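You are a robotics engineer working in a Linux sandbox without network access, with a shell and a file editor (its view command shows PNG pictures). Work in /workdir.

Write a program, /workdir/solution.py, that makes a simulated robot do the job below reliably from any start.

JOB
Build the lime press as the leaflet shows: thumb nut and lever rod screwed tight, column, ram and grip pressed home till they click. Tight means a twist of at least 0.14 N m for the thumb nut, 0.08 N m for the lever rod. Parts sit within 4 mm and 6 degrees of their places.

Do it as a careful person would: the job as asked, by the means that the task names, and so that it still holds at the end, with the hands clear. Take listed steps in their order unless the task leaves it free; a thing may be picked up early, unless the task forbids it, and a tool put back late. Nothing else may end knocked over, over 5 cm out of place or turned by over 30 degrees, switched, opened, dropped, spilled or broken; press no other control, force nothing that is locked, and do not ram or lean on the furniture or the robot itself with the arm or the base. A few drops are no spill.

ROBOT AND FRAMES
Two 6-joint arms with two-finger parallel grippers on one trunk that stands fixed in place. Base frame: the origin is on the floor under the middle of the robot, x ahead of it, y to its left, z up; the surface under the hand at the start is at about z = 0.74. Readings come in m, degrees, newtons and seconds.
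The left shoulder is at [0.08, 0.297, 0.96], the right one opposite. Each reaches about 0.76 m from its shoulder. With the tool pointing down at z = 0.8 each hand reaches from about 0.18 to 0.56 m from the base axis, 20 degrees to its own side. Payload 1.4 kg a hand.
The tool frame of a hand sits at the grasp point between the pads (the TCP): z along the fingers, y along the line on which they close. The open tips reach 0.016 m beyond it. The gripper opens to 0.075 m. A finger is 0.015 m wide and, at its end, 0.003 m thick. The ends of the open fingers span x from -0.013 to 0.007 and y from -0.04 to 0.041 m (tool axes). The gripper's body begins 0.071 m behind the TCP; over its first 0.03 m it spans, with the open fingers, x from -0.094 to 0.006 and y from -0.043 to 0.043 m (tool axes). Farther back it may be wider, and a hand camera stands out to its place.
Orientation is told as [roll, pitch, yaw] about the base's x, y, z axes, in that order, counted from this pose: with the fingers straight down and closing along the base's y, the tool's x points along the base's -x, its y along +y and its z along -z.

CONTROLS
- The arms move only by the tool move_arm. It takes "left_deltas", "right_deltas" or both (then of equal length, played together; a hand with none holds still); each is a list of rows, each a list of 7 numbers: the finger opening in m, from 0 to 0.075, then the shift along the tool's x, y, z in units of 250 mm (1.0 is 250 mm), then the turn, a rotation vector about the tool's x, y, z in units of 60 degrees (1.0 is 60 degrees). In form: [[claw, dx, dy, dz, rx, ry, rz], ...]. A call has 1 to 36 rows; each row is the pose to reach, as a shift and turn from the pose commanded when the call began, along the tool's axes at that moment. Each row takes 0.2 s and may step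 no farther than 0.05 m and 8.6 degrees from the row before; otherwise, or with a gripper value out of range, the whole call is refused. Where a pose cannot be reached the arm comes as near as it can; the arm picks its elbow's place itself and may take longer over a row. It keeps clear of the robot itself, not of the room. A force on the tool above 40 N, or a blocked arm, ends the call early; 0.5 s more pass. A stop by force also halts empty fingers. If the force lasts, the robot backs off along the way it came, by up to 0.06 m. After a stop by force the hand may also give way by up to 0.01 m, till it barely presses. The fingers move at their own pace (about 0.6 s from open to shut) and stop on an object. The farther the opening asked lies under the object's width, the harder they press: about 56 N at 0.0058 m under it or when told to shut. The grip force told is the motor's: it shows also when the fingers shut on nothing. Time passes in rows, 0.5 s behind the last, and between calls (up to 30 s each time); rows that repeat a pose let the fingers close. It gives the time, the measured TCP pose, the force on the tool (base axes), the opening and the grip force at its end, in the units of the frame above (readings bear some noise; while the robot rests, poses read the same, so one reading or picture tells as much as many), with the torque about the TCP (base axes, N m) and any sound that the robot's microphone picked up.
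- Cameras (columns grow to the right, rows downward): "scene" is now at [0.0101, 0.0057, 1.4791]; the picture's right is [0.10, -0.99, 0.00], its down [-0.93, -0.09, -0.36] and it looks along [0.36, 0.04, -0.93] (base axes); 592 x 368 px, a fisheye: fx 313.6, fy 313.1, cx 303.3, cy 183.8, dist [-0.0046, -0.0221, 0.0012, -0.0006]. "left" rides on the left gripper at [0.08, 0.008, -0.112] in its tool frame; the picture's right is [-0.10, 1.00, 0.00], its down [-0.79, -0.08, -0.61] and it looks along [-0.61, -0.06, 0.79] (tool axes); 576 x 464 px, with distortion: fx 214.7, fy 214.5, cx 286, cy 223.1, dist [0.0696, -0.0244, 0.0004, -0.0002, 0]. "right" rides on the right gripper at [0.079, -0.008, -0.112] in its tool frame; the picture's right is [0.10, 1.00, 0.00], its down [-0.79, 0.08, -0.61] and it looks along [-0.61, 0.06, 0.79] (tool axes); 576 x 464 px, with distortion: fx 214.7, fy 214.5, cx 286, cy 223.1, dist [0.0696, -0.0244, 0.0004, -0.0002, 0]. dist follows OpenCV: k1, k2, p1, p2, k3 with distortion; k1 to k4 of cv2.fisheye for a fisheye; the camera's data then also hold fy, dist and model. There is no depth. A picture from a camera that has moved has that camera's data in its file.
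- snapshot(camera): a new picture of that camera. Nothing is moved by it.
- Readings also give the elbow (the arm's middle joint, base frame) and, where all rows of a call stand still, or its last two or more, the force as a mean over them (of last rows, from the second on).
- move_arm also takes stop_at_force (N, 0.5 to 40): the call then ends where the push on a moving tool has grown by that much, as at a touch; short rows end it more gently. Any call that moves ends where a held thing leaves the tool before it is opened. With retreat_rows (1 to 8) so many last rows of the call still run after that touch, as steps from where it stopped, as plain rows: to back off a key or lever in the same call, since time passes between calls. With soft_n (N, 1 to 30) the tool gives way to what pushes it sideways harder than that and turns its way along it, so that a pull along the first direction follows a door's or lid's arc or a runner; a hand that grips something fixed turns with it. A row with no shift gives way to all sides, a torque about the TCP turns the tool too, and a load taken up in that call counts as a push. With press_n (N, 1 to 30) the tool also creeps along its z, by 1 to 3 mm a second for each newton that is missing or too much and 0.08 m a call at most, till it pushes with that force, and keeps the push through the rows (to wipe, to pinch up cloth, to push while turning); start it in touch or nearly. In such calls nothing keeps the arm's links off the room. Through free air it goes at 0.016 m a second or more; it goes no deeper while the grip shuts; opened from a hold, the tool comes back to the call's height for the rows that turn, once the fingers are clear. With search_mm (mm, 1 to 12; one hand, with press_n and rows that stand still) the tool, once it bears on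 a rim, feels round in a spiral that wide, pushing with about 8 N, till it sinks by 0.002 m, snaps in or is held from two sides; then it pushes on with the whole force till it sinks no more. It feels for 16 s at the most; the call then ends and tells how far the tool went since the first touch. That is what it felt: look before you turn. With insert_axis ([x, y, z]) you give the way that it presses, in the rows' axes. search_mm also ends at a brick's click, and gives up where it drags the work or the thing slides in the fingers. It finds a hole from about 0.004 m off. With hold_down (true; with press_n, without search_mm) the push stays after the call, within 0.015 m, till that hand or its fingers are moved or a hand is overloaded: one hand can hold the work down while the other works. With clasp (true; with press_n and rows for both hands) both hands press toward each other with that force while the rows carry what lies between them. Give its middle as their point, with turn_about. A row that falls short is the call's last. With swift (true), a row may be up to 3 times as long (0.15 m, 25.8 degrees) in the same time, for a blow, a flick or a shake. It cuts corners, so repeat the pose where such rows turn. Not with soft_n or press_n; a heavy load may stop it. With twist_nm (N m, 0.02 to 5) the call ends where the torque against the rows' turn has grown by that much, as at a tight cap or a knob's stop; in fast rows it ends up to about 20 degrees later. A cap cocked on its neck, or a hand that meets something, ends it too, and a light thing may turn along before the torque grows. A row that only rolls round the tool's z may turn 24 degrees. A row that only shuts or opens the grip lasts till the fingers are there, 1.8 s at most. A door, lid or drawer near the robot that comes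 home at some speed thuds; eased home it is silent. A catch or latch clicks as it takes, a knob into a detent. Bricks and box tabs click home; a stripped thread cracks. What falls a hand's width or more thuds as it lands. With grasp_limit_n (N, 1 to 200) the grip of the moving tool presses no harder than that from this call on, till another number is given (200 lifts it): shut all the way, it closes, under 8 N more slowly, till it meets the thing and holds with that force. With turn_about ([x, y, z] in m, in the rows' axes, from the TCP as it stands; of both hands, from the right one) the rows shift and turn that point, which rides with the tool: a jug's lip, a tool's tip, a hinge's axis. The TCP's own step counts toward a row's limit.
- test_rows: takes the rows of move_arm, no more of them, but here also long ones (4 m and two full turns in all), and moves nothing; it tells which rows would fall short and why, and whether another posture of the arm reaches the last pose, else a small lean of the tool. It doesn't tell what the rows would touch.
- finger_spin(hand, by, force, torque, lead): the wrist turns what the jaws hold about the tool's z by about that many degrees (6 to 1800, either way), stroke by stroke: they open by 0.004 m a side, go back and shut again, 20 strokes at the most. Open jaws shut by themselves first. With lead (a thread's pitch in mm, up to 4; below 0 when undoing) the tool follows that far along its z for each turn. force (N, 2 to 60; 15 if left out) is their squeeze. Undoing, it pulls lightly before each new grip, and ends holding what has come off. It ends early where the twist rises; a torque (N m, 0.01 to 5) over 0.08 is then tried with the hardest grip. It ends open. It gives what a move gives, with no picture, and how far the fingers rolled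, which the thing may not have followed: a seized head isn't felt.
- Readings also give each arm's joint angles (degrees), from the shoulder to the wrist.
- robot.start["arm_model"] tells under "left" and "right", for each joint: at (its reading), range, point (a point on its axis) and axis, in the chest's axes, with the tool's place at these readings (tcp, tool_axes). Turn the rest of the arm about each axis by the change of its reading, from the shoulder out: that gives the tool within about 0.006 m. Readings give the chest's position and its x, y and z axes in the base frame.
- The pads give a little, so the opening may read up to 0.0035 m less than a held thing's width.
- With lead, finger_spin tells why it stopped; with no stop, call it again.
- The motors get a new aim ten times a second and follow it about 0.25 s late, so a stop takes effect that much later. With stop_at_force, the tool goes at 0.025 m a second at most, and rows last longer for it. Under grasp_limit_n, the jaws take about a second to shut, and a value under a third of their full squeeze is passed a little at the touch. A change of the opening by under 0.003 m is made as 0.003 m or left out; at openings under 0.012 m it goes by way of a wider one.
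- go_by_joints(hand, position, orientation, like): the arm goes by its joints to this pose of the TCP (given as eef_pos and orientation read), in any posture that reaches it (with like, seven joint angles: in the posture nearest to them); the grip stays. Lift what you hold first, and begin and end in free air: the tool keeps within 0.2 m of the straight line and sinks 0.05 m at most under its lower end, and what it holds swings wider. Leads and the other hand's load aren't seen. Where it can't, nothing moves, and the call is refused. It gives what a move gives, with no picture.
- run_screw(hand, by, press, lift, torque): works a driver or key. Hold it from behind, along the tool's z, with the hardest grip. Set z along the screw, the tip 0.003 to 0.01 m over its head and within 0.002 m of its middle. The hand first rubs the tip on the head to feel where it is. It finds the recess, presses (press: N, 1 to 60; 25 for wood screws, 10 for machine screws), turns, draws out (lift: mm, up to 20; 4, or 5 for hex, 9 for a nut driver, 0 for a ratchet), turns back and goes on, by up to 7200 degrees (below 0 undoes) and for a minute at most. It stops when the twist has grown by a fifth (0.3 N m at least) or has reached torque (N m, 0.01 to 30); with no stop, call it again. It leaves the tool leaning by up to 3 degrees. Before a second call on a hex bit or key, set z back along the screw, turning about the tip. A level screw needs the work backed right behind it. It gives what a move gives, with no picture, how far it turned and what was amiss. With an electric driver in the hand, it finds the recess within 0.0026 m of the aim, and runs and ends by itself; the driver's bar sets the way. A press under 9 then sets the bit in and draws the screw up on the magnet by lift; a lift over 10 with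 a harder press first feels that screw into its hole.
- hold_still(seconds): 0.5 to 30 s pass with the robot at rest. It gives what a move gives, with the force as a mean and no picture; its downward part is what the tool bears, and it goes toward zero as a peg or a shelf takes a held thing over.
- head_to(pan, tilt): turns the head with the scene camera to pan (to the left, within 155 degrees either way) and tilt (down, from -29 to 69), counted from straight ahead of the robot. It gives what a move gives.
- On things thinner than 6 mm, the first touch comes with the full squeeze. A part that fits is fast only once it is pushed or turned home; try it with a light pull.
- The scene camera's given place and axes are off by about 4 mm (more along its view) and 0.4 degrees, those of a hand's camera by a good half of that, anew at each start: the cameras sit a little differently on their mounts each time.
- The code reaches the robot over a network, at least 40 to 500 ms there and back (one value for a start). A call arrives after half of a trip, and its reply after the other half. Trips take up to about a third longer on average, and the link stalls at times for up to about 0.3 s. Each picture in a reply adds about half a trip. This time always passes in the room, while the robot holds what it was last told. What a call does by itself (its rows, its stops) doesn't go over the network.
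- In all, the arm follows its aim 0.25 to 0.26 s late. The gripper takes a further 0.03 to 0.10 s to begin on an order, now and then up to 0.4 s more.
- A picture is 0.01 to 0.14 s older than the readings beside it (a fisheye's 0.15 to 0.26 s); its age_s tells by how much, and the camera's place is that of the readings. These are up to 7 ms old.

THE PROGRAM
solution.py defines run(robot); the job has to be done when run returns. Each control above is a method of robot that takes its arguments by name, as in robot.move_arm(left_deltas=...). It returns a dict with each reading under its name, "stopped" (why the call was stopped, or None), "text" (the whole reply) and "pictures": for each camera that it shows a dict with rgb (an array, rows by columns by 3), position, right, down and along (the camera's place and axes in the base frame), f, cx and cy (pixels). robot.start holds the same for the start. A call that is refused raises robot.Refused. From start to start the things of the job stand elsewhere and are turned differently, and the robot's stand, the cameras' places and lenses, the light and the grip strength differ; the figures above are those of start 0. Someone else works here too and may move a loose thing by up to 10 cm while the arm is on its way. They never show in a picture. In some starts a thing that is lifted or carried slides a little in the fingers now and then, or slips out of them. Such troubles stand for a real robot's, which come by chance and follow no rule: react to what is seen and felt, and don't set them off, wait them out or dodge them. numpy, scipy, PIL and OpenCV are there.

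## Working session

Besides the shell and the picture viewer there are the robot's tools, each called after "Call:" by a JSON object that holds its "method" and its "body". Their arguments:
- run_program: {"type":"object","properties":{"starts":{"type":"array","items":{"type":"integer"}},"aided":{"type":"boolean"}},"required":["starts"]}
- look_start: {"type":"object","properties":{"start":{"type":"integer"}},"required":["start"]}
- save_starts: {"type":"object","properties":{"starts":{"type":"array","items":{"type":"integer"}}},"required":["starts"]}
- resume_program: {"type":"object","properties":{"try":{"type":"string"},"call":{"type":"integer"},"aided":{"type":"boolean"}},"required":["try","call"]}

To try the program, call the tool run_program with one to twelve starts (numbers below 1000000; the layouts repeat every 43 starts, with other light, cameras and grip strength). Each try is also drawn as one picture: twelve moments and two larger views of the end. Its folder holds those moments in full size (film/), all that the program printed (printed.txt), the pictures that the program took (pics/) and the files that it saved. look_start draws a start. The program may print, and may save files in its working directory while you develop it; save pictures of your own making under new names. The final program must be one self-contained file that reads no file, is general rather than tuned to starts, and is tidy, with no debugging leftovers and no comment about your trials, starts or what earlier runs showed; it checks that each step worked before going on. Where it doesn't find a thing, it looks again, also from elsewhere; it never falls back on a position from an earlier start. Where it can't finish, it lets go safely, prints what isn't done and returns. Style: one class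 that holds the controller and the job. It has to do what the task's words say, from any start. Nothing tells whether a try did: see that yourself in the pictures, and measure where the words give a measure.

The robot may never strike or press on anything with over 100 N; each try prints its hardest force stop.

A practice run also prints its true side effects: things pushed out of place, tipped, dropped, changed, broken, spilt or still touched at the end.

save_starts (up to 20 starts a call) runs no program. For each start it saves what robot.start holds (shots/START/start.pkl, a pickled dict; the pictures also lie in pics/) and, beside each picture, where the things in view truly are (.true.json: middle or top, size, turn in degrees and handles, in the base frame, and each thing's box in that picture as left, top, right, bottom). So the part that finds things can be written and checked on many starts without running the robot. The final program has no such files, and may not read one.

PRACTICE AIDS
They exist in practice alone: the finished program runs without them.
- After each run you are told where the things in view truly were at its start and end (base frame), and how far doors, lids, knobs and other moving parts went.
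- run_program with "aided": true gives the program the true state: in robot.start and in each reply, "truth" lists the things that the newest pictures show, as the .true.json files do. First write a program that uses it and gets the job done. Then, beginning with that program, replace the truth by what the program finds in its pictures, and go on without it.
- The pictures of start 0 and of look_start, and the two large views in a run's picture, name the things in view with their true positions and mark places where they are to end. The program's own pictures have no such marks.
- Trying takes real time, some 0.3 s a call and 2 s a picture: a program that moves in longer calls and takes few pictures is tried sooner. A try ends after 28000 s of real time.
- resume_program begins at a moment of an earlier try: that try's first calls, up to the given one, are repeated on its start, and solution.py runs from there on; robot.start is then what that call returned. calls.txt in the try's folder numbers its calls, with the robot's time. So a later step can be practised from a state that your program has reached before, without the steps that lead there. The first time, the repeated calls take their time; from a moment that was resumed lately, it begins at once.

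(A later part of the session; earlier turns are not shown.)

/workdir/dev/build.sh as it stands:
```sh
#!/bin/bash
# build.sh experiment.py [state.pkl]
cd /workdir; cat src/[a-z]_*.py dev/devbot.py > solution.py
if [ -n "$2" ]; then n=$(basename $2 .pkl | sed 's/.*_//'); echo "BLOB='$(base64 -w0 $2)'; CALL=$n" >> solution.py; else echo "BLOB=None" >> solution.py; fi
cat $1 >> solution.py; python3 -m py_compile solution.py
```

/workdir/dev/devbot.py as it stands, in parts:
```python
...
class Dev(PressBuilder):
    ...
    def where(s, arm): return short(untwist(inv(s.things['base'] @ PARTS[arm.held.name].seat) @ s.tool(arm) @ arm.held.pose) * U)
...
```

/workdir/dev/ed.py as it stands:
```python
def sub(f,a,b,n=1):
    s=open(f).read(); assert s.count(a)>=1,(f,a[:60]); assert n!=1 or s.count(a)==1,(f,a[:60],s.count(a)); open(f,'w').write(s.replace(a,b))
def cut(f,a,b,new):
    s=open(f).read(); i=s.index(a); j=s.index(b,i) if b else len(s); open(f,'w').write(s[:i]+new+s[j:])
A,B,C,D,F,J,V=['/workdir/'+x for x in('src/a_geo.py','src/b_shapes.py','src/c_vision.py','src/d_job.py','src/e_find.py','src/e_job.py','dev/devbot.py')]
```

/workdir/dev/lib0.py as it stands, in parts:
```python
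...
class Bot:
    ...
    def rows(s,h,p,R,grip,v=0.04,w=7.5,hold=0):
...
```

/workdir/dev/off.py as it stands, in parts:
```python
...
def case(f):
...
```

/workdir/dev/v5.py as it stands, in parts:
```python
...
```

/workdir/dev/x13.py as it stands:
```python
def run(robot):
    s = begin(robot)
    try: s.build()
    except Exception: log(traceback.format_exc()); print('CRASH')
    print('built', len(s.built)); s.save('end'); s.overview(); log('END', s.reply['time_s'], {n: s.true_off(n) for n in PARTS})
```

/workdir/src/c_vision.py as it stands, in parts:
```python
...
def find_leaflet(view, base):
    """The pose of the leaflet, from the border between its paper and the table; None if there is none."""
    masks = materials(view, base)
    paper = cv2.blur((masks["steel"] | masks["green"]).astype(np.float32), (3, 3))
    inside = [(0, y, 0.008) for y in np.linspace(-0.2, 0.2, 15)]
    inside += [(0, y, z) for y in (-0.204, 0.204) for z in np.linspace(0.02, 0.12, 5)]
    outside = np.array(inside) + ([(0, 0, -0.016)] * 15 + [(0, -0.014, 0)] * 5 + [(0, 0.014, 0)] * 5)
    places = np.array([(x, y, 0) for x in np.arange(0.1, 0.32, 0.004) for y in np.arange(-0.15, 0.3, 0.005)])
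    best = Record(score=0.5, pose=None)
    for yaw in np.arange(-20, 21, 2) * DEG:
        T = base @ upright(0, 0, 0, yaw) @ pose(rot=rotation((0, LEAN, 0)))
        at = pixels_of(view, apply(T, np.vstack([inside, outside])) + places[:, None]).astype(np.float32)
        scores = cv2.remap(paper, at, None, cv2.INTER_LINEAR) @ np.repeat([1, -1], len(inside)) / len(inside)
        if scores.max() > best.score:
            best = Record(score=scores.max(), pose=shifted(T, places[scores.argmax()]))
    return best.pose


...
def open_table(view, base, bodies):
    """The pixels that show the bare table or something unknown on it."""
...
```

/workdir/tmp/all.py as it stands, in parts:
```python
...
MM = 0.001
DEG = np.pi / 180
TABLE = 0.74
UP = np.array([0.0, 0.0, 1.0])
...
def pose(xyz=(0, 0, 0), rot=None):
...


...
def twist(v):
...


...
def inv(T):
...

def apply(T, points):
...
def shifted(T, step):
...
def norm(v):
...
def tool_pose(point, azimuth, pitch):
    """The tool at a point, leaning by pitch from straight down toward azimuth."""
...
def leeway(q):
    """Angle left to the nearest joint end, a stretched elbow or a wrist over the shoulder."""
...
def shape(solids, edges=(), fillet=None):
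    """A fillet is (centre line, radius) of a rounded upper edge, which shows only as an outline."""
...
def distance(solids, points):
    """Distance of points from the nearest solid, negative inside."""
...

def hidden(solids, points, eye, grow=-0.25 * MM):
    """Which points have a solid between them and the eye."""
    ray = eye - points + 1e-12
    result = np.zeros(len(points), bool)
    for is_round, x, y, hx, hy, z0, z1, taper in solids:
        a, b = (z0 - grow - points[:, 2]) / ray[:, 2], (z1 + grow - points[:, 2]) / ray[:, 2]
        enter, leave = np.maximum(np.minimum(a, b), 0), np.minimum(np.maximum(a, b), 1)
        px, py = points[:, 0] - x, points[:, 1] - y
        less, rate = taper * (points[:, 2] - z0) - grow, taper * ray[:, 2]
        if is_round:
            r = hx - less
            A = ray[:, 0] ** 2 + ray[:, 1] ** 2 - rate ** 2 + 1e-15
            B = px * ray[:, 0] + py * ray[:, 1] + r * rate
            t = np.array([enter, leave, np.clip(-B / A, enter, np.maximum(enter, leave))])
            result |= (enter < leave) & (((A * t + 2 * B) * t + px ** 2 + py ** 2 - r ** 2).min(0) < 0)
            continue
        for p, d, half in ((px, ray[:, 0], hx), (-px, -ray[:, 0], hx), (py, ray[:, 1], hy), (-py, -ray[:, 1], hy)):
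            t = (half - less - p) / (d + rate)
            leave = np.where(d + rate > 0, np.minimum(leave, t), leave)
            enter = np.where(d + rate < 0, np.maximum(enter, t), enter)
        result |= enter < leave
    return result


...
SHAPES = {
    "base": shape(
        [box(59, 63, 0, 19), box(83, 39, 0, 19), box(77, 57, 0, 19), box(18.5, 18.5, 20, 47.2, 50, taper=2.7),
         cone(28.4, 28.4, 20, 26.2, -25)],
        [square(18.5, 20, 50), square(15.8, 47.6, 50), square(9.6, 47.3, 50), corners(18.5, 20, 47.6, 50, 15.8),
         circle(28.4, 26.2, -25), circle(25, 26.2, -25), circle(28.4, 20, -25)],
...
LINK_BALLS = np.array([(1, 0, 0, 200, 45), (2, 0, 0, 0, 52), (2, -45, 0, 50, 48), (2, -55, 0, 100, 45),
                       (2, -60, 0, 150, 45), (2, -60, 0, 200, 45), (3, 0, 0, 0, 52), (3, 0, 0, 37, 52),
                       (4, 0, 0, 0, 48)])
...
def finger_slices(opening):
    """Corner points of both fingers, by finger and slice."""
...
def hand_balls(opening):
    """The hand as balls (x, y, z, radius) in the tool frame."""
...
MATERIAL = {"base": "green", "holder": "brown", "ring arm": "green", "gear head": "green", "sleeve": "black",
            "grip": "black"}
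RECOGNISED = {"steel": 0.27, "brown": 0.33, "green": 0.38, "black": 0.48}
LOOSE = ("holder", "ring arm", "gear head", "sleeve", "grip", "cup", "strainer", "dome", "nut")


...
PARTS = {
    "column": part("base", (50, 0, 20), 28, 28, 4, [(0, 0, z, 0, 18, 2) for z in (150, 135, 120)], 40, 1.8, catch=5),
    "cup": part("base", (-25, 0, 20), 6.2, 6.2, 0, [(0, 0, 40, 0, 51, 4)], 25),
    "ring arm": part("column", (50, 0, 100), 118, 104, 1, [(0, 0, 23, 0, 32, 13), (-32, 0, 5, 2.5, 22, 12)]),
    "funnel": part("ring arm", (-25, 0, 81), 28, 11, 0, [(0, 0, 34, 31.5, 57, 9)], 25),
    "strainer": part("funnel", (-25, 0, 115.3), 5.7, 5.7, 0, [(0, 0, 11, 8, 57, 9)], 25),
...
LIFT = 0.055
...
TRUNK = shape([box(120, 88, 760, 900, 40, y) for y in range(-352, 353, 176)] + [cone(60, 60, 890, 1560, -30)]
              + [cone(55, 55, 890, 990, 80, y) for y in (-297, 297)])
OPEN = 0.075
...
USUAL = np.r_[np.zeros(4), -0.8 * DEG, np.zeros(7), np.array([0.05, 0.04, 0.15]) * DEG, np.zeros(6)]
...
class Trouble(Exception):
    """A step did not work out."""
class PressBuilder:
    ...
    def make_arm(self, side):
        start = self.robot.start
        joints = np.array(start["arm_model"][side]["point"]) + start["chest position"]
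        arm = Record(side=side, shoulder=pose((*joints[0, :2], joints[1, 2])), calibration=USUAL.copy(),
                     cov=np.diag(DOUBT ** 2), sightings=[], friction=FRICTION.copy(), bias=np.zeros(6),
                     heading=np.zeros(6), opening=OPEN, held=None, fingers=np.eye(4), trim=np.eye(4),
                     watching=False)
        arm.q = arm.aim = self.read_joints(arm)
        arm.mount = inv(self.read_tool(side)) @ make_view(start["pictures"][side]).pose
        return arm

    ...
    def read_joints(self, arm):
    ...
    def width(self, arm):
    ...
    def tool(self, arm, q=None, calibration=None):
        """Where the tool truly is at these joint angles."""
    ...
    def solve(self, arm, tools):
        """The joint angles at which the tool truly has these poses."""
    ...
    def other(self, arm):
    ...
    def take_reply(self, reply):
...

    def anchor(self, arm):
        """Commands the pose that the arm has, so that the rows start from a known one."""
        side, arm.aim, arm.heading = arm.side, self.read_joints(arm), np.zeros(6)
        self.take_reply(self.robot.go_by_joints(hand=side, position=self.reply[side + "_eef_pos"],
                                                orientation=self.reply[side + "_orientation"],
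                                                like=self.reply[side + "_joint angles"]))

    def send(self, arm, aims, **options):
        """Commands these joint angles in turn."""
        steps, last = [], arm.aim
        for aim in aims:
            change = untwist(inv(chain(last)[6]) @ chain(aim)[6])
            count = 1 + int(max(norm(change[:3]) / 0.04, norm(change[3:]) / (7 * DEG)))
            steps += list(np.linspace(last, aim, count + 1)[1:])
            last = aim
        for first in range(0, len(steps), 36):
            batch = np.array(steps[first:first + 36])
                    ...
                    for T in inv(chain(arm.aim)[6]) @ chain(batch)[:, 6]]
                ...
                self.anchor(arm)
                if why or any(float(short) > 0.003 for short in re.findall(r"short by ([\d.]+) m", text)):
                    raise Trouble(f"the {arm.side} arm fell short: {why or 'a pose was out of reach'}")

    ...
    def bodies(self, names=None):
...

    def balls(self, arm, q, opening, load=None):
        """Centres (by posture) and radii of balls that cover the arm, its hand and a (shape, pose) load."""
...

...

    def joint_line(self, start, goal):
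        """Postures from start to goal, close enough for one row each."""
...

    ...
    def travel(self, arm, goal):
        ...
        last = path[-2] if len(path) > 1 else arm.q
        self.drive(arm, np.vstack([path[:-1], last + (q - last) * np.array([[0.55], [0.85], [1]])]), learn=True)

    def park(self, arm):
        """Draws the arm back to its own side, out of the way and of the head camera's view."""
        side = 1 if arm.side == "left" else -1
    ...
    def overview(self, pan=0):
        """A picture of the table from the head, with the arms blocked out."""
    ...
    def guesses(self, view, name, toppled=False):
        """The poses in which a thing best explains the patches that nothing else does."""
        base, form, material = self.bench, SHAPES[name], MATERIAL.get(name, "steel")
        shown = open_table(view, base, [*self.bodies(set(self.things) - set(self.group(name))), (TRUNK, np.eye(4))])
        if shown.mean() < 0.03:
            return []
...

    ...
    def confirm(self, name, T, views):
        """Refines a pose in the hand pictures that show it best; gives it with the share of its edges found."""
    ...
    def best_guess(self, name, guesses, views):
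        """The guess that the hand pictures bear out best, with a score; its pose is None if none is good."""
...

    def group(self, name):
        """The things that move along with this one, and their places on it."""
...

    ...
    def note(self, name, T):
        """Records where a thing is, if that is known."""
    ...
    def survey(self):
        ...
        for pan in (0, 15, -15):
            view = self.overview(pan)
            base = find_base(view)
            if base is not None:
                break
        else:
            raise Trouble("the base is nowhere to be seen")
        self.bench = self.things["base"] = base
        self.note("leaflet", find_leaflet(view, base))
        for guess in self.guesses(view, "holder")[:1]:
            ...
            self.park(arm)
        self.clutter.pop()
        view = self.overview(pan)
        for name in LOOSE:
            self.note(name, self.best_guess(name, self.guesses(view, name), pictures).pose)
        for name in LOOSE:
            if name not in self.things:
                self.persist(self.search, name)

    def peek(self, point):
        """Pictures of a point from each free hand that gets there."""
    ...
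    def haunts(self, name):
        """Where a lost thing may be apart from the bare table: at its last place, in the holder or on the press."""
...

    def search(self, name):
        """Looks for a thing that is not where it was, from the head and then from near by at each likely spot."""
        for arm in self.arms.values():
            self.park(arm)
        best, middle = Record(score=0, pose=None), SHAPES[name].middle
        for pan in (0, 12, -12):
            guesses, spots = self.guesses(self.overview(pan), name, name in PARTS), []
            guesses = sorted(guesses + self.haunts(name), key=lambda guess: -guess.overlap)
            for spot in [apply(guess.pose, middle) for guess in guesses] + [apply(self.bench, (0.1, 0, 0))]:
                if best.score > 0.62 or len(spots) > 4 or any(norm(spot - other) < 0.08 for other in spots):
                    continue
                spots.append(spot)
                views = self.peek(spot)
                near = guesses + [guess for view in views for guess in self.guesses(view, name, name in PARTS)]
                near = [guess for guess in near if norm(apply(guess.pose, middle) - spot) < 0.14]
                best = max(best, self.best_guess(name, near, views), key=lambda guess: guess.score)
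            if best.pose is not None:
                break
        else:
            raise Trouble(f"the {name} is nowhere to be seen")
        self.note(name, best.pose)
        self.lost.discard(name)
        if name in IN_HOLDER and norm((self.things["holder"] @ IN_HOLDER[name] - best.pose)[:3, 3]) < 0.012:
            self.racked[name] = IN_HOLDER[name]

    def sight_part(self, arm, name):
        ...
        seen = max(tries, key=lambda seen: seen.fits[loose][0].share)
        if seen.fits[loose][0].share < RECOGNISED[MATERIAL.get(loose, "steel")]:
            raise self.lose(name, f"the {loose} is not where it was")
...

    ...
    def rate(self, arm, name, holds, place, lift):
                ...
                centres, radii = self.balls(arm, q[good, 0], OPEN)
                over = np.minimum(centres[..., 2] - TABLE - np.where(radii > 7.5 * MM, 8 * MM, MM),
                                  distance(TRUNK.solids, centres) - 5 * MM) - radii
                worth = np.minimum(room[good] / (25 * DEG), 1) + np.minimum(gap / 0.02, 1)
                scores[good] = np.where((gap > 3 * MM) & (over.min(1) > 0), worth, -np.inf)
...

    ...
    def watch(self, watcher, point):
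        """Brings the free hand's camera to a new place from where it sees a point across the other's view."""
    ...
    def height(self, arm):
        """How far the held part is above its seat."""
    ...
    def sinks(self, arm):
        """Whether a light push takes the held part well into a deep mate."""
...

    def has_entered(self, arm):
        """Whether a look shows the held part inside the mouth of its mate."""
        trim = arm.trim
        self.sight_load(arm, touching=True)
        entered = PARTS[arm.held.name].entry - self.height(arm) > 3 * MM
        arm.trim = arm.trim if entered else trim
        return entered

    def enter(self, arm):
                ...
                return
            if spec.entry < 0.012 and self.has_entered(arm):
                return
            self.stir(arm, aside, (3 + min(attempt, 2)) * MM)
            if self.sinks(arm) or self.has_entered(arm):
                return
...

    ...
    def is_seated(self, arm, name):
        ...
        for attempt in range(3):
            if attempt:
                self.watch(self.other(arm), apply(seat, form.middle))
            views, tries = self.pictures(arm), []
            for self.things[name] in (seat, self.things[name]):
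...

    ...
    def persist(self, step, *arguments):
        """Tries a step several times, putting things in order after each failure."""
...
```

```bash
cd /workdir && export OMP_NUM_THREADS=1 OPENBLAS_NUM_THREADS=1; cd dev; python3 - <<'E'
from ed import *
sub(B,'''def hidden(solids''','''def least_gap(centres, radii, bodies):
    """The distance, up to 5 cm, of each row of balls from the nearest of the (shape, pose) bodies."""
    gaps = np.full(centres.shape[:2], 0.05)
    radii = np.broadcast_to(radii, gaps.shape)
    for form, T in bodies:
        local = apply(inv(T), centres)
        near = norm(np.maximum(np.abs(local - form.middle) - form.size / 2, 0)) - radii < 0.05
        if near.any():
            gaps[near] = np.minimum(gaps[near], distance(form.solids, local[near]) - radii[near])
    return gaps.min(1)


def hidden(solids''')
cut(D,"    def balls(self","    def joint_line",'''    def balls(self, arm, q, opening, load=None, calibration=None):
        """Centres (by posture) and radii of balls that cover the arm, its hand and a (shape, pose) load."""
        hand = hand_balls(round(opening, 3))
        if load:
            hand = np.vstack([hand, np.c_[apply(load[1], load[0].skin), np.zeros(len(load[0].skin))]])
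        calibration = arm.calibration if calibration is None else calibration
        tools = self.tool(arm, q, calibration)
        links = np.einsum("nkij,kj->nki", self.links(arm, q, calibration)[:, LINK_BALLS[:, 0].astype(int), :3],
                          np.c_[LINK_BALLS[:, 1:4] * MM, np.ones(len(LINK_BALLS))])
        centres = hand[:, :3] @ tools[:, :3, :3].transpose(0, 2, 1) + tools[:, None, :3, 3]
        return np.concatenate([centres, links], 1), np.r_[hand[:, 3], LINK_BALLS[:, 4] * MM]

    def load(self, arm):
        return arm.held and (SHAPES[arm.held.name], arm.held.pose)

    def clearance(self, arm, q, opening=None, load=None, without=(), table=True, alone=False):
        """Least distance, up to 5 cm, from everything else in each of these postures.

        The robot guards its trunk by its motors' angles, for open fingers and with a margin; that counts too.
        """
        centres, radii = self.balls(arm, q, OPEN, calibration=0 * USUAL)
        gaps = [least_gap(centres, radii + 0.012, [(TRUNK, np.eye(4))])]
        centres, radii = self.balls(arm, q, self.width(arm) if opening is None else opening, load)
        trunk = TRUNK, arm.shoulder @ twist(arm.calibration[:6]) @ inv(arm.shoulder)
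        gaps.append(least_gap(centres, radii, [*self.bodies(set(self.things) - set(without)), *self.clutter, trunk]))
        if table:
            gaps.append((centres[..., 2] - TABLE - radii).min(1))
        if not alone:
            partner = self.other(arm)
            others, sizes = self.balls(partner, partner.q[None], self.width(partner), self.load(partner))
            for big in (sizes > 0.03, sizes <= 0.03):
                apart = cKDTree(others[0][big]).query(centres, distance_upper_bound=0.16)[0]
                gaps.append((apart - sizes[big].max() - radii - 0.01).min(1))
        return np.min(gaps, 0)

''')
sub(J,'''                over = np.minimum(centres[..., 2] - TABLE - np.where(radii > 7.5 * MM, 8 * MM, MM),
                                  distance(TRUNK.solids, centres) - 5 * MM) - radii
''','''                over = centres[..., 2] - TABLE - np.where(radii > 7.5 * MM, 8 * MM, MM) - radii
''')
cut(D,"    def anchor(self","    def send(",'''    def anchor(self, arm):
        """Commands the pose that the arm has, so that the rows start from a known one."""
        side, arm.aim, arm.heading, arm.anchored = arm.side, self.read_joints(arm), np.zeros(6), False
        with contextlib.suppress(self.robot.Refused):
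            self.take_reply(self.robot.go_by_joints(hand=side, position=self.reply[side + "_eef_pos"],
                                                    orientation=self.reply[side + "_orientation"],
                                                    like=self.reply[side + "_joint angles"]))
            arm.anchored = True

''')
sub(D,"watching=False)","watching=False, anchored=False)")
sub(D,'''np.array([[0.55], [0.85], [1]])]), learn=True)
''','''np.array([[0.55], [0.85], [1]])]), learn=True)
        if not arm.anchored:
            self.anchor(arm)
''')
sub(F,'''        self.clutter.pop()
        view = self.overview(pan)
        for name in LOOSE:
            self.note(name, self.best_guess(name, self.guesses(view, name), pictures).pose)
        for name in LOOSE:
            if name not in self.things:
                self.persist(self.search, name)
''','''        view = self.overview(pan)
        for name in LOOSE:
            best = self.best_guess(name, self.guesses(view, name), pictures)
            self.note(name, best.pose)
            if not best.sure:
                self.persist(self.search, name)
        self.clutter.pop()
''')
cut(F,"        best = Record(score=0.5, pose=None)\n        for guess in guesses if views","    def group(",'''        best = Record(score=0.5, pose=None, sure=False)
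        for guess in guesses if views else ():
            seen = self.confirm(name, guess.pose, views)
            seen.score, seen.sure = seen.share + 0.3 * guess.overlap, seen.share > SURE[MATERIAL[name]]
            if seen.score > best.score and seen.share > 0.28:
                best = seen
        return best

''')
cut(F,"    def search(self","        self.note(name, best.pose)\n        self.lost.discard",'''    def search(self, name):
        """Looks for a thing from the head, then from near by at each likely spot, and at last all over the table."""
        for arm in self.arms.values():
            self.park(arm)
        best, middle = self.best_guess(name, [], []), SHAPES[name].middle
        for pan in (0, 12, -12):
            guesses, spots = self.guesses(self.overview(pan), name, name in PARTS), []
            guesses = sorted(guesses + self.haunts(name), key=lambda guess: -guess.overlap)
            sweep = apply(self.bench, [(x, 0.3 * np.sign(pan), 0) for x in (0.12, -0.1)])
            for spot in [*(apply(guess.pose, middle) for guess in guesses), *sweep]:
                if best.sure or len(spots) > 5 or any(norm(spot - other) < 0.08 for other in spots):
                    continue
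                spots.append(spot)
                views = self.peek(spot)
                near = guesses + [guess for view in views for guess in self.guesses(view, name, name in PARTS)]
                near = [guess for guess in near if norm(apply(guess.pose, middle) - spot) < 0.18]
                best = max(best, self.best_guess(name, near, views), key=lambda guess: guess.score)
            if best.pose is not None:
                break
        else:
            self.lost |= {each for each in LOOSE if MATERIAL[each] == MATERIAL[name]} - set(self.built)
            raise Trouble(f"the {name} is nowhere to be seen")
''')
sub(F,'''MATERIAL.get(name, "steel")
        shown = open_table(view, base, [*self.bodies(set(self.things) - set(self.group(name))), (TRUNK, np.eye(4))])
''','''MATERIAL[name]
        known = self.bodies(set(self.things) - set(self.group(name)) - self.lost)
        shown = open_table(view, base, [*known, (TRUNK, np.eye(4))])
''')
sub(F,'MATERIAL.get(loose, "steel")','MATERIAL[loose]')
sub(D,'''            "grip": "black"}
''','''            "grip": "black",
            **dict.fromkeys(("column", "cup", "funnel", "strainer", "dome", "nut", "ram", "rod"), "steel")}
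# The share of its edges by which a thing is known where it is expected, and told from all the others.
''')
sub(D,'''"black": 0.48}
''','''"black": 0.48}
SURE = {"steel": 0.36, "brown": 0.38, "green": 0.43, "black": 0.48}
''')
E
cd ..; grep -h "survey {" runs/028*/log.txt | cut -c1-200 | head -3; (python3 dev/p5.py 1 2 3 5 8 9 > tmp/o1.txt & python3 dev/p5.py 12 13 14 16 17 19 > tmp/o2.txt; wait); cat tmp/o1.txt tmp/o2.txt
```

```text
survey {'holder': '[0.7 -0.4 -0.0]old', 'ring arm': '[0.1 -0.3 -0.0]', 'gear head': '[0.2 2.5 -0.0]', 'sleeve': '[0.6 1.1 -0.1]', 'grip': '[-0.4 -3.4 -0.4]', 'cup': '[-0.9 -0.1 0.0]', 'strainer': '[-0
survey {'holder': '[0.4 -1.1 0.0]old', 'ring arm': '[2.4 1.5 0.0]', 'gear head': '[2.0 6.1 -0.0]', 'sleeve': '[0.8 0.1 -0.1]', 'grip': '[1.4 -1.6 -0.4]', 'cup': '[0.5 -0.5 -0.0]', 'strainer': '[0.6 3.
survey {'holder': '[-0.1 -0.3 -0.0]old', 'ring arm': '[2.2 4.7 -0.0]', 'gear head': '[0.6 2.4 -0.0]', 'sleeve': '[0.3 -0.1 -0.0]', 'grip': '[0.3 -0.6 -0.4]', 'cup': '[-0.2 0.2 -0.0]', 'strainer': '[0.
 1 lc35/6 ra35/4 lb35/3 la35/4 la25/5 la25/6 la25/5 lb25/6 la35/5 ra45/5 la45/4 la-120*3
 2 ra25/6 la35/6 lb45/5 ra25/5 ra25/5 ?dome  la25*4 lb45/5 ra35/5 ra35/5 ra25/5 ra65/4
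 3 early:sleeve la35/6 la-15/3 la15*3 la25/5 la25/5 la25/6 la25/5 lb15*4 ra45/4 la35/5 la35/5 rb55/4
 5 ra35/6 ra35/6 la25*3 ra25/5 la25/5 ra25/6 la45/5 la0*4  ra35/5 ra35/5 ra35/5 rb-60/3
 8 rb55/5 ra35/6 la45*3 ra35/4 la25/5 ra35/5 la45/4 lb0*4  la35/5 ra45/5 ra45/4 la90/4
 9 lc55/5 la35/6 la35*3 la55/4 la25/5 la25/6 la35/5 lb35/6 la35/5 ra55/4 ra55/4 rb-60*3
12 lc45/5 ra55/4 la45/3 ra35/4 la25/5 ra35/5 la25/5 la15/3 la25/5 ra45/5 ra45/4 rb90/4
13 ra25/6 la35/6 la45/4 ra25/5 --strainer ra25/6 ra35/5 la-30*2 ra25/5 ra35/5 ra25/5 ra120*3
14 lc45/5 la35/6 lb45/5 la45/4 la25/5 la35/5 la35/5 lb25/6 la35/5 la55/4 la55/4 lb55/3
16 ra25/6 la-30/4 lb35/3 ra25/5 la-30/3 ra25/6 ra35/5 lb-15*4 la-30*3 ra35/5 ra25/5 rb55/4
17 rb25/6 ra35/6 rb45/4 ra25/5 la25/5 ra25/5 ra45/4 lb35/5 ra35/5 ra35/5 ra35/5 rb90/4
19 rc35/6 la35/6 la25*3 ra25/5 ra35/5 ra25/6 ra45/4 ra45/5 ra45/4 ra35/5 ra35/5 rb55/4
```

```bash
cd /workdir && for k in 55 59; do grep -v swing runs/028_start$k/log.txt | grep -v "== state" | cut -c1-220 | sed -n '/--- cup/,/--- ring/p' | head -12; done; echo; grep -v swing runs/028_start60/log.txt | grep -v "== state" | cut -c1-200 | sed -n '/seated funnel/,/--- dome/p' | head -24
```

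```text
--- cup  left (0, -15, 0) score 4.7 stop None cpu 0.3 t 243.2
   part 98 cup error [0.4 -0.0 -0.0] -> [0.3 0.3 0.1] P58/261 cu48/157
   load 109  est [0.6 -1.6 33.7 1.5 -1.3 -0.1] true [0.0 -2.0 35.0] yaw 195 tilt 4 ba54/310 cu58/110 worth 0.59
   load 111  est [0.2 -0.3 16.5 0.3 0.0 -0.2] true [1.0 0.0 17.0] yaw 195 tilt 2 ba54/297 cu66/111 worth 0.64
   probe 113 [-0.8 0.9 3.7 -0.2 0.2 0.1] F [-1.5, 0.6, 2.4] w 0.0502
   load 114 touch est [-0.4 1.2 4.4 0.3 0.2 0.1] true [0.0 1.0 5.0] yaw 195 tilt 2 ba56/301 cu59/110 worth 0.59
   stir 115 [-1.4 -0.8 0.6 -0.6 0.8 -0.2] F [1.6, -2.0, -1.8] w 0.0502
   load 116 touch est [-1.1 -0.6 0.6 -0.7 1.0 -0.2] true [-1.0 -1.0 0.0] yaw 195 tilt 1 ba56/299 cu66/79 worth 0.68
   lowered 116 [-1.1 -0.6 0.6 -0.7 1.0 -0.2] F [1.6, -2.0, -1.8] w 0.0502
   seated cup False [0.0 0.0 2.9 0.0 0.0 0.0] true [-1.0 0.0 0.0] yaw 195 tilt 0 P57/349 cu64/131 P57/349 cu62/131 P56/349 cu63/131 P58/348 cu63/131 P58/349 cu64/131
!!! trouble 121 the cup does not sit in its place
--- cup  left (0, 35, 0) score 5.7 stop None cpu 0.3 t 300.2
--- cup  right (0, -15, 0) score 4.0 stop None cpu 0.3 t 197.3
   part 79 cup error [-0.3 0.0 0.0] -> [-0.1 -0.4 0.3] P52/183 cu55/156
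   load 91  est [-0.2 2.2 33.3 2.2 0.9 0.1] true [0.0 2.0 33.0] yaw 132 tilt 1 ba51/311 cu56/119 worth 0.54
   load 93  est [-1.5 -0.3 13.6 -0.2 0.1 0.1] true [-1.0 0.0 14.0] yaw 132 tilt 2 ba53/306 cu56/117 worth 0.57
   probe 99 [-0.8 -1.9 5.2 -0.1 0.4 0.1] F [-3.7, -3.7, 0.3] w 0.0508
   load 100 touch est [-1.4 -0.7 5.6 0.1 0.8 0.1] true [-1.0 -1.0 5.0] yaw 132 tilt 2 ba57/296 cu54/115 worth 0.61
   stir 101 [-1.0 0.5 1.7 0.3 0.4 -0.1] F [-1.6, -3.1, -0.9] w 0.0508
   load 102 touch est [-1.4 1.4 1.5 0.8 0.8 -0.2] true [-1.0 1.0 1.0] yaw 132 tilt 2 ba55/297 cu50/89 worth 0.56
   lowered 104 [-0.8 1.8 1.4 0.3 0.2 0.1] F [-2.9, -2.9, 0.9] w 0.0508
   seated cup False [0.0 0.0 2.8 0.0 0.0 0.0] true [-1.0 0.0 0.0] yaw 132 tilt 0 P58/338 cu67/132 P59/335 cu63/137 P59/338 cu67/132 P58/335 cu65/135 P58/338 cu68/132
!!! trouble 109 the cup does not sit in its place
--- cup  left (0, 35, 0) score 5.7 stop None cpu 0.3 t 249.5

   seated funnel True [0.8 -1.2 -1.1 -1.4 -1.7 0.9] true [0.0 0.0 0.0] yaw -75 tilt 1 P42/371 fu47/137 P42/466 fu46/156 P43/371 fu46/137 P42/466 fu47/156
--- strainer  left (0, 25, 0) score 4.9 stop None cpu 0.3 t 426.1
   part 192 strainer error [-1.3 0.2 0.5] -> [-2.1 -0.2 -0.3] P0/0 st37/161
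   load 203  est [0.4 -0.7 33.4 -1.1 -0.4 1.2] true [0.0 0.0 34.2] yaw -78 tilt 4 ba44/290 ba43/489 st43/134 st35/140 fu48/113 fu50/142 worth 0.38
   load 206  est [1.0 -0.7 14.7 -1.7 -2.3 0.9] true [0.0 1.0 15.2] yaw -78 tilt 5 ba44/311 ba44/493 st47/133 st34/146 fu53/100 fu60/121 worth 0.41
   probe 212 [-0.9 -0.5 4.3 -0.7 -1.2 0.9] F [-0.5, 0.5, 0.2] w 0.057
   load 214 touch est [-0.8 -0.9 5.4 -0.8 -1.4 0.9] true [-2.0 0.0 5.2] yaw -78 tilt 3 ba47/310 ba43/489 st48/132 st37/99 fu64/91 fu60/97 worth 0.42
   stir 215 [-2.0 0.6 2.5 -0.6 -1.0 0.8] F [1.4, -2.3, 2.1] w 0.057
   load 217 touch est [-1.1 -0.1 2.8 -0.9 -1.7 0.8] true [-2.0 1.0 3.2] yaw -78 tilt 3 ba47/310 ba43/491 st51/118 st46/98 fu48/88 fu58/81 worth 0.48
   load 220  est [-0.1 -0.9 9.1 -0.7 -0.8 1.0] true [-1.0 0.0 9.2] yaw -78 tilt 3 ba48/307 ba44/490 st44/131 st38/140 fu48/94 fu53/90 worth 0.41
   probe 228 [-2.2 -0.2 5.0 -1.2 -1.1 0.6] F [-0.1, 0.7, 0.8] w 0.057
   load 230 touch est [-2.0 -0.4 5.0 -1.1 -1.1 0.7] true [-3.0 1.0 5.2] yaw -78 tilt 3 ba46/307 ba44/494 st46/132 st37/101 fu56/89 fu59/88 worth 0.41
   stir 231 [-1.1 0.4 3.4 -0.9 -0.5 1.2] F [1.9, -1.4, 1.3] w 0.057
   load 233 touch est [-0.9 0.1 3.3 -1.0 -0.6 1.2] true [-2.0 1.0 3.2] yaw -78 tilt 3 ba46/306 ba44/494 st47/132 st49/99 fu55/91 fu50/95 worth 0.48
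   load 236  est [-0.2 1.3 8.1 -0.5 -0.7 1.3] true [-1.0 3.0 8.2] yaw -78 tilt 2 ba45/316 ba43/493 st45/131 st37/141 fu64/94 fu51/109 worth 0.41
   probe 239 [-0.7 2.2 4.7 -0.6 -1.2 1.1] F [-1.7, 0.9, 1.5] w 0.057
   load 241 touch est [0.7 1.5 4.5 -0.3 -1.0 1.1] true [-1.0 3.0 6.2] yaw -78 tilt 3 ba44/322 ba43/494 st48/131 st41/140 fu61/91 fu54/102 worth 0.44
   stir 242 [-4.3 3.7 4.1 -0.1 -0.3 0.8] F [-0.7, -2.0, 1.8] w 0.057
   load 244 touch est [-3.8 3.1 3.8 0.3 -0.4 0.8] true [-5.0 5.0 5.2] yaw -79 tilt 1 ba47/320 ba43/495 st38/134 st37/111 fu53/80 fu48/102 worth 0.38
   load 247  est [-0.9 -0.7 10.1 -1.3 -0.6 1.2] true [-2.0 1.0 10.2] yaw -78 tilt 2 ba45/304 ba43/494 st45/132 st44/145 fu57/96 fu54/113 worth 0.44
   probe 252 [-1.9 -0.4 3.5 -0.8 -1.1 0.9] F [-0.8, 2.1, -0.7] w 0.057
   load 254 touch est [-0.6 -0.5 3.6 -0.7 -1.0 1.0] true [-2.0 1.0 4.2] yaw -78 tilt 2 ba46/314 ba43/495 st44/133 st38/101 fu54/90 fu58/93 worth 0.41
   stir 255 [-1.4 -0.0 2.5 -0.9 -1.0 1.2] F [3.3, -4.0, 0.6] w 0.057
   load 257 touch est [-1.2 -0.1 3.4 -1.1 -1.2 1.3] true [-2.0 1.0 3.2] yaw -78 tilt 3 ba45/316 ba44/496 st54/104 st46/96 fu56/89 fu52/112 worth 0.49
```

```bash
cd /workdir && export OMP_NUM_THREADS=1 OPENBLAS_NUM_THREADS=1; cat > dev/g9.py <<'E'
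from off import *
import off
d=case(sorted(glob.glob('runs/028_start56/v019*.pkl'))[0]); s=d['s']; name='strainer'; T=s.things[name]; print(T[:3,3], s.things['base'][:3,3])
spec=PARTS[name]; x,y,z,floor,width,depth=spec.grasps[0]
for arm in s.arms.values():
    print(arm.side, arm.calibration[:3]*1e3, arm.calibration[3:12]/DEG); arm.trim=np.eye(4); rows=[]
    for pitch in (-60,-45,-38,-30,-22,-15,0,15,25,35,45,55):
        for az in range(0,360,15):
            tool=tool_pose((x,y,z),az*DEG,pitch*DEG)@pose((MM,0,-depth)); tool[2,3]+=max(0,floor-apply(tool,finger_slices(0)[0,0])[:,2].min())
            W=pose(T[:3,3])@tool
            q=s.solve(arm,np.array([shifted(W,k*LIFT*UP) for k in (0,.3,.6,1)])); room=leeway(q).min()
            if room<3*DEG: continue
            c,r=s.balls(arm,q,OPEN,calibration=0*USUAL); g=(distance(TRUNK.solids,c)-r).min(1)
            c,r=s.balls(arm,q,OPEN); g2=(distance(TRUNK.solids,apply(inv(arm.shoulder@twist(arm.calibration[:6])@inv(arm.shoulder)),c))-r).min(1)
            rows.append((g.min(),pitch,az,room/DEG,g*1e3,g2.min()*1e3,(c[0,:,2]-r).min()-TABLE))
    rows.sort(key=lambda r:-r[0])
    for r in rows[:8]: print('  ',r[1],r[2],'room %.0f'%r[3],r[4],'phys %.0f table %.0f'%(r[5],r[6]*1e3))
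E
python3 dev/g9.py; ls runs/025*; cat runs/025*/log.txt | head -30 | cut -c1-200
```

```text
[0.23 0.2  0.74] [ 0.41 -0.02  0.74]
left [26.39  2.47 -3.58] [ 0.29 -0.75  0.13  0.12  0.21 -0.03  3.01  2.16  0.35]
   -45 0 room 21 [40.06 37.92 38.02 38.15] phys 31 table -21
   -60 0 room 9 [36.33 34.3  34.38 34.49] phys 31 table -50
   -38 345 room 24 [30.05 30.64 30.75 30.9 ] phys 22 table -7
   -38 0 room 26 [29.79 33.98 39.9  40.04] phys 31 table -7
   -38 15 room 30 [29.07 30.6  30.71 30.86] phys 22 table -7
   -45 345 room 18 [31.65 28.99 29.09 29.23] phys 21 table -21
   -45 15 room 25 [31.6  28.84 28.94 29.08] phys 22 table -21
   -60 345 room 6 [28.37 25.79 25.87 25.98] phys 21 table -50
right [21.52 -3.49 -3.06] [-0.14 -0.8  -0.45 -0.45  0.14  0.14  2.32 -2.11  0.24]
   -38 330 room 20 [18.87 18.41 18.52 18.66] phys 14 table -7
   -45 330 room 18 [17.69 17.24 17.34 17.48] phys 14 table -21
   -30 315 room 10 [13.34 13.14 13.27 13.43] phys 7 table 8
   -38 315 room 11 [12.28 12.16 12.29 12.45] phys 7 table -7
   -45 315 room 11 [11.31 11.26 11.38 11.54] phys 7 table -21
   -30 330 room 20 [10.91 19.67 19.79 19.93] phys 14 table 8
   -60 315 room 8 [9.25 9.33 9.45 9.6 ] phys 7 table -50
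   -22 315 room 9 [ 0.58 13.79 14.16 14.33] phys 1 table 7
calls.txt
film.png
log.txt
printed.txt
solution.py
tests.pkl
```

```bash
cd /workdir && export OMP_NUM_THREADS=1 OPENBLAS_NUM_THREADS=1; sed -i 's/rows.sort(key=lambda r:-r\[0\])/rows=[r for r in rows if r[6]>0.003]; rows.sort(key=lambda r:-r[0])/; s/rows\[:8\]/rows[:12]/; s/(-60,-45,-38,-30,-22,-15,0,15,25,35,45,55)/(-30,-26,-22,-15,0,15,25,35,45,55,65,78)/' dev/g9.py; python3 dev/g9.py; python3 - <<'E'
import json,glob
rows=[]
for f in sorted(glob.glob('/workdir/shots/*/pics/000_scene.true.json')):
    T=[v for v in json.load(open(f)).values() if isinstance(v,list)][0]; k=int(f.split('/')[3])
    b=[t for t in T if t['name']=='press base'][0]['centre']
    for t in T:
        if t['name'] in ('juice cup','ring arm','strainer cone','pressing dome','spacer sleeve','gear head','thumb nut','lever grip'): rows.append((t['centre'][0],t['centre'][1],t['name'],k,b[0],b[1]))
rows.sort(); print(len(rows),rows[:14]); print(rows[-6:])
E
```

```text
[0.23 0.2  0.74] [ 0.41 -0.02  0.74]
left [26.39  2.47 -3.58] [ 0.29 -0.75  0.13  0.12  0.21 -0.03  3.01  2.16  0.35]
   -30 315 room 30 [14.74 17.91 18.05 18.22] phys 6 table 8
   -30 45 room 36 [12.9  16.14 16.29 16.49] phys 6 table 8
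   -30 330 room 30 [12.22 18.48 24.52 24.69] phys 13 table 8
   -30 30 room 40 [10.74 16.72 23.57 23.74] phys 13 table 8
   -30 345 room 31 [10.42 16.73 27.94 32.87] phys 12 table 8
   -30 300 room 31 [ 9.61  9.75  9.89 10.08] phys 1 table 8
   -30 15 room 36 [ 9.6  15.78 26.99 32.95] phys 12 table 8
   -30 0 room 33 [ 9.51 15.8  27.09 42.27] phys 12 table 8
   -30 60 room 29 [8.74 8.91 9.08 9.3 ] phys 1 table 8
   -26 300 room 35 [8.22 8.37 8.52 8.71] phys -0 table 8
   -26 60 room 26 [7.68 7.85 8.03 8.25] phys -0 table 8
   -26 315 room 33 [ 7.5  14.32 18.77 18.95] phys 6 table 8
right [21.52 -3.49 -3.06] [-0.14 -0.8  -0.45 -0.45  0.14  0.14  2.32 -2.11  0.24]
   -30 315 room 10 [13.34 13.14 13.27 13.43] phys 7 table 8
   -30 330 room 20 [10.91 19.67 19.79 19.93] phys 14 table 8
   -26 315 room 10 [ 7.44 13.6  13.73 13.89] phys 7 table 8
   -26 330 room 20 [ 2.78 15.06 20.38 20.53] phys 5 table 8
   -22 315 room 9 [ 0.58 13.79 14.16 14.33] phys 1 table 7
   -22 330 room 19 [-5.01  9.42 20.95 21.1 ] phys -4 table 7
   -15 315 room 8 [-11.07   4.91  11.76  11.94] phys -13 table 7
   -15 330 room 17 [-14.1    2.41  18.05  18.4 ] phys -16 table 7
   35 90 room 62 [-17.42 -17.25 -16.82 -15.84] phys -20 table 8
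   45 150 room 20 [-17.48 -16.86  -8.91   0.28] phys -17 table 8
   45 90 room 72 [-17.8  -17.13 -16.71 -15.73] phys -20 table 8
   25 90 room 44 [-18.18 -18.01 -17.07 -16.08] phys -20 table 8Traceback (most recent call last):
  File "<stdin>", line 5, in <module>
IndexError: list index out of range
```

```bash
cd /workdir && python3 - <<'E'
import json,glob
rows=[]
for f in sorted(glob.glob('/workdir/shots/*/pics/000_scene.true.json')):
    T=[v for v in json.load(open(f)).values() if isinstance(v,list)][0]; k=int(f.split('/')[3])
    for t in T:
        if t['name'] in ('juice cup','ring arm','strainer cone','pressing dome','spacer sleeve','gear head','thumb nut','lever grip'): rows.append((t['centre'][0],t['centre'][1],t['name'][-5:],k))
import pickle
for f in glob.glob('/workdir/runs/02[6-9]_*/v00[45]*.pkl'):
    class U(pickle.Unpickler): pass
    d=pickle.load(open(f,'rb'))
    if d['side']=='scene':
        for n,t in d['truth'].items():
            if n in ('cup','ring arm','strainer','dome','sleeve','gear head','nut','grip'): rows.append((t['centre'][0],t['centre'][1],t['name'][-5:],int(f.split('/')[3].split('start')[1])%43))
rows=sorted(set(rows)); print(len(rows),rows[:22]); print(rows[-6:])
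E
grep -n "def run" -A32 runs/025_start*/solution.py | tail -45 | cut -c1-200
```

```text
161 [(0.207, 0.233, 'leeve', 3), (0.214, 0.119, 'e cup', 6), (0.217, -0.17, 'b nut', 18), (0.219, 0.205, ' cone', 13), (0.22, -0.124, 'e cup', 16), (0.22, -0.035, ' grip', 1), (0.22, 0.182, 'leeve', 0), (0.22, 0.262, 'g arm', 18), (0.221, 0.059, ' head', 13), (0.222, -0.294, ' dome', 0), (0.225, 0.028, 'b nut', 16), (0.227, 0.092, 'e cup', 3), (0.227, 0.141, 'e cup', 12), (0.23, 0.307, ' cone', 16), (0.231, -0.093, 'b nut', 11), (0.234, 0.205, 'e cup', 1), (0.237, 0.116, 'e cup', 10), (0.243, 0.284, ' cone', 6), (0.25, -0.068, 'b nut', 10), (0.252, -0.327, ' grip', 10), (0.252, -0.169, ' grip', 3), (0.255, 0.321, ' cone', 3)]
[(0.625, 0.082, 'e cup', 19), (0.643, 0.099, 'leeve', 8), (0.661, 0.398, 'g arm', 9), (0.67, -0.255, ' dome', 15), (0.671, 0.323, 'g arm', 8), (0.717, -0.228, ' dome', 7)]
1964:def run(robot):
1965-    s = PressBuilder(robot); rng = np.random.default_rng(1); out = []
1966-    for arm in s.arms.values(): arm.calibration = np.zeros(21)
1967-    while len(out) < 700:
1968-        arm = s.arms[HANDS[rng.integers(2)]]
1969-        T = tool_pose((rng.uniform(.17, .3), rng.uniform(-.45, .45), rng.uniform(.755, .83)), rng.uniform(-180, 180) * DEG, rng.uniform(-35, 60) * DEG)
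1970-        q = s.solve(arm, np.array([shifted(T, 0.08 * UP), T]))
1971-        if leeway(q).min() < 4 * DEG: continue
1972-        w = rng.choice([0.04, 0.075]); c, r = s.balls(arm, q, w); g = (distance(TRUNK.solids, c) - r)
1973-        if not 0.0 < g[1].min() < 0.05: continue
1974-        here = s.read_tool(arm.side); high = shifted(T, (0.05, 0, 0.16))
1975-        rows = [[float(w), *(untwist(inv(here) @ P) / np.repeat([0.25, 60 * DEG], 3)).tolist()] for P in (high, T)]
1976-        try: text = robot.test_rows(**{arm.side + '_deltas': rows})['text']
1977-        except robot.Refused as e: text = 'refused ' + str(e)
1978-        out.append((arm.side, T, q[1], w, g[1], text))
1979-    pickle.dump(out, open('tests.pkl', 'wb'))
```

```bash
cd /workdir && export OMP_NUM_THREADS=1 OPENBLAS_NUM_THREADS=1; cat > dev/h1.py <<'E'
from off import *
import re
s=case(sorted(glob.glob('runs/028_start56/v019*.pkl'))[0])['s']; R=collections.defaultdict(list)
for side,T,q,w,g,text in pickle.load(open(glob.glob('runs/025*/tests.pkl')[0],'rb')):
    arm=s.arms[side]; arm.trim=np.eye(4); c,r=s.balls(arm,q[None],OPEN,calibration=0*USUAL); g=distance(TRUNK.solids,c[0])-r; k=g.argmin()
    p=apply(inv(s.tool(arm,q,0*USUAL)),c[0,k])*1e3
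    part='link' if r[k]>0.04 else 'camera' if p[0]>20 else 'motor' if r[k]>0.03 else 'body' if r[k]>0.015 else 'rootfront' if p[0]>-50 else 'rootback'
    if 'row 1' in text: continue
    R[part].append((g[k]*1e3,"robot's body" in text,c[0,k]*1e3))
for part,L in R.items():
    bad=sorted(g for g,b,_ in L if b); ok=sorted(g for g,b,_ in L if not b)
    print(part,len(L),'refused, largest gaps',np.round(bad[-8:]),'allowed, least',np.round(ok[:8]))
for part in ('rootfront','rootback','camera'):
    print(part,[(int(g),'X' if b else 'ok',int(c[0]),int(c[1]),int(c[2])) for g,b,c in sorted(R[part],key=lambda x:x[2][2]) if -8<g<12][:40])
E
python3 dev/h1.py
```

```text
rootback 152 refused, largest gaps [-2. -2. -0. -0.  0.  1.  2.  4.] allowed, least [-17. -12.  -8.  -7.  -5.  -4.  -3.  -3.]
camera 237 refused, largest gaps [-5. -4. -4. -4. -4. -3. -1.  0.] allowed, least [-22. -20. -16. -13. -11. -11. -10.  -9.]
rootfront 182 refused, largest gaps [1. 1. 2. 2. 2. 2. 3. 4.] allowed, least [-2. -0. -0. -0.  0.  1.  2.  2.]
link 15 refused, largest gaps [-22.] allowed, least [-29. -11.  -6.  -0.   6.   8.  10.  12.]
body 6 refused, largest gaps [-10.  -2.] allowed, least [ 1. 14. 15. 19.]
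rootfront [(0, 'ok', 162, 376, 761), (0, 'X', 161, -16, 765), (3, 'ok', 165, 406, 770), (11, 'ok', 173, 277, 771), (0, 'ok', 161, 23, 772), (-2, 'X', 159, -72, 776), (9, 'ok', 170, -429, 776), (0, 'X', 161, 65, 778), (1, 'X', 163, -321, 782), (-4, 'X', 162, -194, 796), (7, 'ok', 169, 152, 800), (-3, 'X', 163, 436, 801), (11, 'ok', 178, -167, 803), (-5, 'X', 161, -184, 804), (3, 'X', 165, -124, 804), (6, 'ok', 173, 395, 806), (5, 'ok', 172, 256, 806), (11, 'ok', 178, -102, 807), (1, 'ok', 154, 443, 808), (-5, 'X', 161, 432, 808), (7, 'ok', 174, -145, 809), (-3, 'X', 158, 103, 809), (0, 'X', 162, -11, 810), (-3, 'X', 157, -47, 810), (6, 'ok', 173, 22, 811), (2, 'X', 169, -262, 812), (-7, 'X', 159, 152, 813), (-2, 'X', 164, -96, 813), (6, 'ok', 168, -23, 815), (3, 'X', 170, 268, 815), (1, 'X', 168, -205, 818), (0, 'X', 166, 85, 820), (2, 'X', 169, -381, 821), (1, 'X', 168, 249, 823), (-3, 'X', 163, -381, 827), (0, 'X', 167, 95, 828), (6, 'ok', 173, 97, 831), (-2, 'X', 164, 306, 834), (6, 'ok', 173, -395, 834), (1, 'X', 168, -160, 836)]
rootback [(-2, 'ok', 164, -438, 763), (-4, 'X', 162, 150, 768), (9, 'ok', 176, 198, 772), (4, 'ok', 171, -39, 780), (-1, 'X', 165, 432, 780), (9, 'ok', 169, 454, 802), (-1, 'X', 165, 18, 802), (7, 'ok', 174, -8, 803), (11, 'ok', 178, -188, 804), (-4, 'X', 162, -2, 808), (11, 'ok', 178, -51, 808), (0, 'ok', 166, -100, 809), (0, 'X', 166, -157, 810), (0, 'ok', 165, 444, 812), (3, 'ok', 170, 78, 814), (4, 'ok', 171, 86, 818), (-1, 'X', 165, -433, 818), (2, 'ok', 169, -242, 818), (-4, 'X', 162, -39, 819), (-6, 'X', 160, -107, 823), (4, 'ok', 171, 370, 823), (6, 'ok', 172, 445, 829), (2, 'ok', 164, 448, 832), (0, 'ok', 167, -15, 833), (9, 'ok', 176, -330, 834), (6, 'ok', 173, 143, 835), (11, 'ok', 178, 5, 835), (-6, 'X', 160, 140, 836), (6, 'ok',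 173, -84, 836), (9, 'ok', 176, 325, 837), (0, 'X', 166, -11, 837), (6, 'ok', 173, 114, 838), (2, 'ok', 169, -70, 841), (1, 'X', 168, 181, 841), (-5, 'X', 161, 183, 843), (7, 'ok', 174, 14, 846), (1, 'X', 168, 351, 847), (11, 'ok', 178, -163, 848), (-2, 'ok', 164, -24, 848), (7, 'ok', 174, -40, 849)]
camera [(0, 'X', 181, 83, 798), (4, 'ok', 186, 42, 801), (11, 'ok', 193, -86, 802), (3, 'ok', 185, -307, 802), (2, 'ok', 184, 40, 812), (-3, 'ok', 178, -5, 812), (7, 'ok', 189, -23, 812), (9, 'ok', 191, 338, 816), (-4, 'X', 177, 348, 821), (11, 'ok', 193, 217, 828), (-4, 'X', 177, 1, 830), (6, 'ok', 188, 238, 832), (-2, 'ok', 179, -6, 837), (0, 'ok', 181, 22, 839), (-4, 'ok', 177, 152, 846), (3, 'ok', 185, -303, 849), (7, 'ok', 189, 354, 851), (0, 'ok', 181, 396, 855), (-3, 'X', 178, -136, 859), (11, 'ok', 193, 198, 859), (-3, 'X', 178, -149, 863), (-1, 'ok', 180, -44, 864), (-2, 'ok', 179, -137, 864), (2, 'ok', 184, -247, 865), (6, 'ok', 188, -352, 866), (9, 'ok', 191, 348, 866), (-4, 'X', 177, 17, 869), (4, 'ok', 186, -213, 872), (9, 'ok', 191, -145, 874), (9, 'ok', 191, -223, 876), (0, 'ok', 181, -19, 878), (1, 'ok', 183, -312, 878), (7, 'ok', 189, -267, 878), (-3, 'ok', 178, -10, 880), (6, 'ok', 188, 28, 881), (-4, 'X', 177, 213, 881), (3, 'ok', 185, -185, 882), (11, 'ok', 193, -317, 882), (-6, 'X', 173, 447, 884), (0, 'ok', 182, -36, 884)]
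```

```bash
cd /workdir && export OMP_NUM_THREADS=1 OPENBLAS_NUM_THREADS=1; cd dev; python3 - <<'E'
from ed import *
sub(D,"radii + 0.012, [(TRUNK","radii + 5 * MM, [(TRUNK")
sub(D,"float(short) > 0.003","float(short) > 0.006")
sub(J,'''            if attempt:
                self.watch(self.other(arm), apply(seat, form.middle))
''','''            for watcher in (arm, self.other(arm)) if attempt else ():
                self.watch(watcher, apply(seat, form.middle))
''')
sub(J,'''    def has_entered(self, arm):
        """Whether a look shows the held part inside the mouth of its mate."""''','''    def has_entered(self, arm, depth):
        """Whether a look shows the held part this deep in the mouth of its mate."""''')
sub(J,"self.height(arm) > 3 * MM\n        arm.trim","self.height(arm) > depth\n        arm.trim")
sub(J,"if spec.entry < 0.012 and self.has_entered(arm):","if spec.entry < 0.012 and self.has_entered(arm, 3 * MM):")
sub(J,"if self.sinks(arm) or self.has_entered(arm):","if self.sinks(arm) or self.has_entered(arm, 2 * MM if attempt and spec.entry < 0.012 else 3 * MM):")
E
cd ..; python3 dev/p5.py 13 16 3; dev/build.sh dev/x13.py
```

```text
13 early:strainer early:gear head ra25/6 la35/6 la45/3 ra25/5 la25/5 ra25/6 ra35/5 lb35/6 ra25/5 ra35/5 ra25/5 ra120*3
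16 ra25/6 la-30/4 lb35/3 ra25/5 la15/3 ra25/6 ra35/5 lb-15*4 la-15*3 ra35/5 ra25/5 rb55/4
 3 early:sleeve la35/6 la-15/4 la15*3 la25/5 la25/5 la25/6 la25/5 lb15*4 ra45/4 la35/5 la35/5 rb55/4
```

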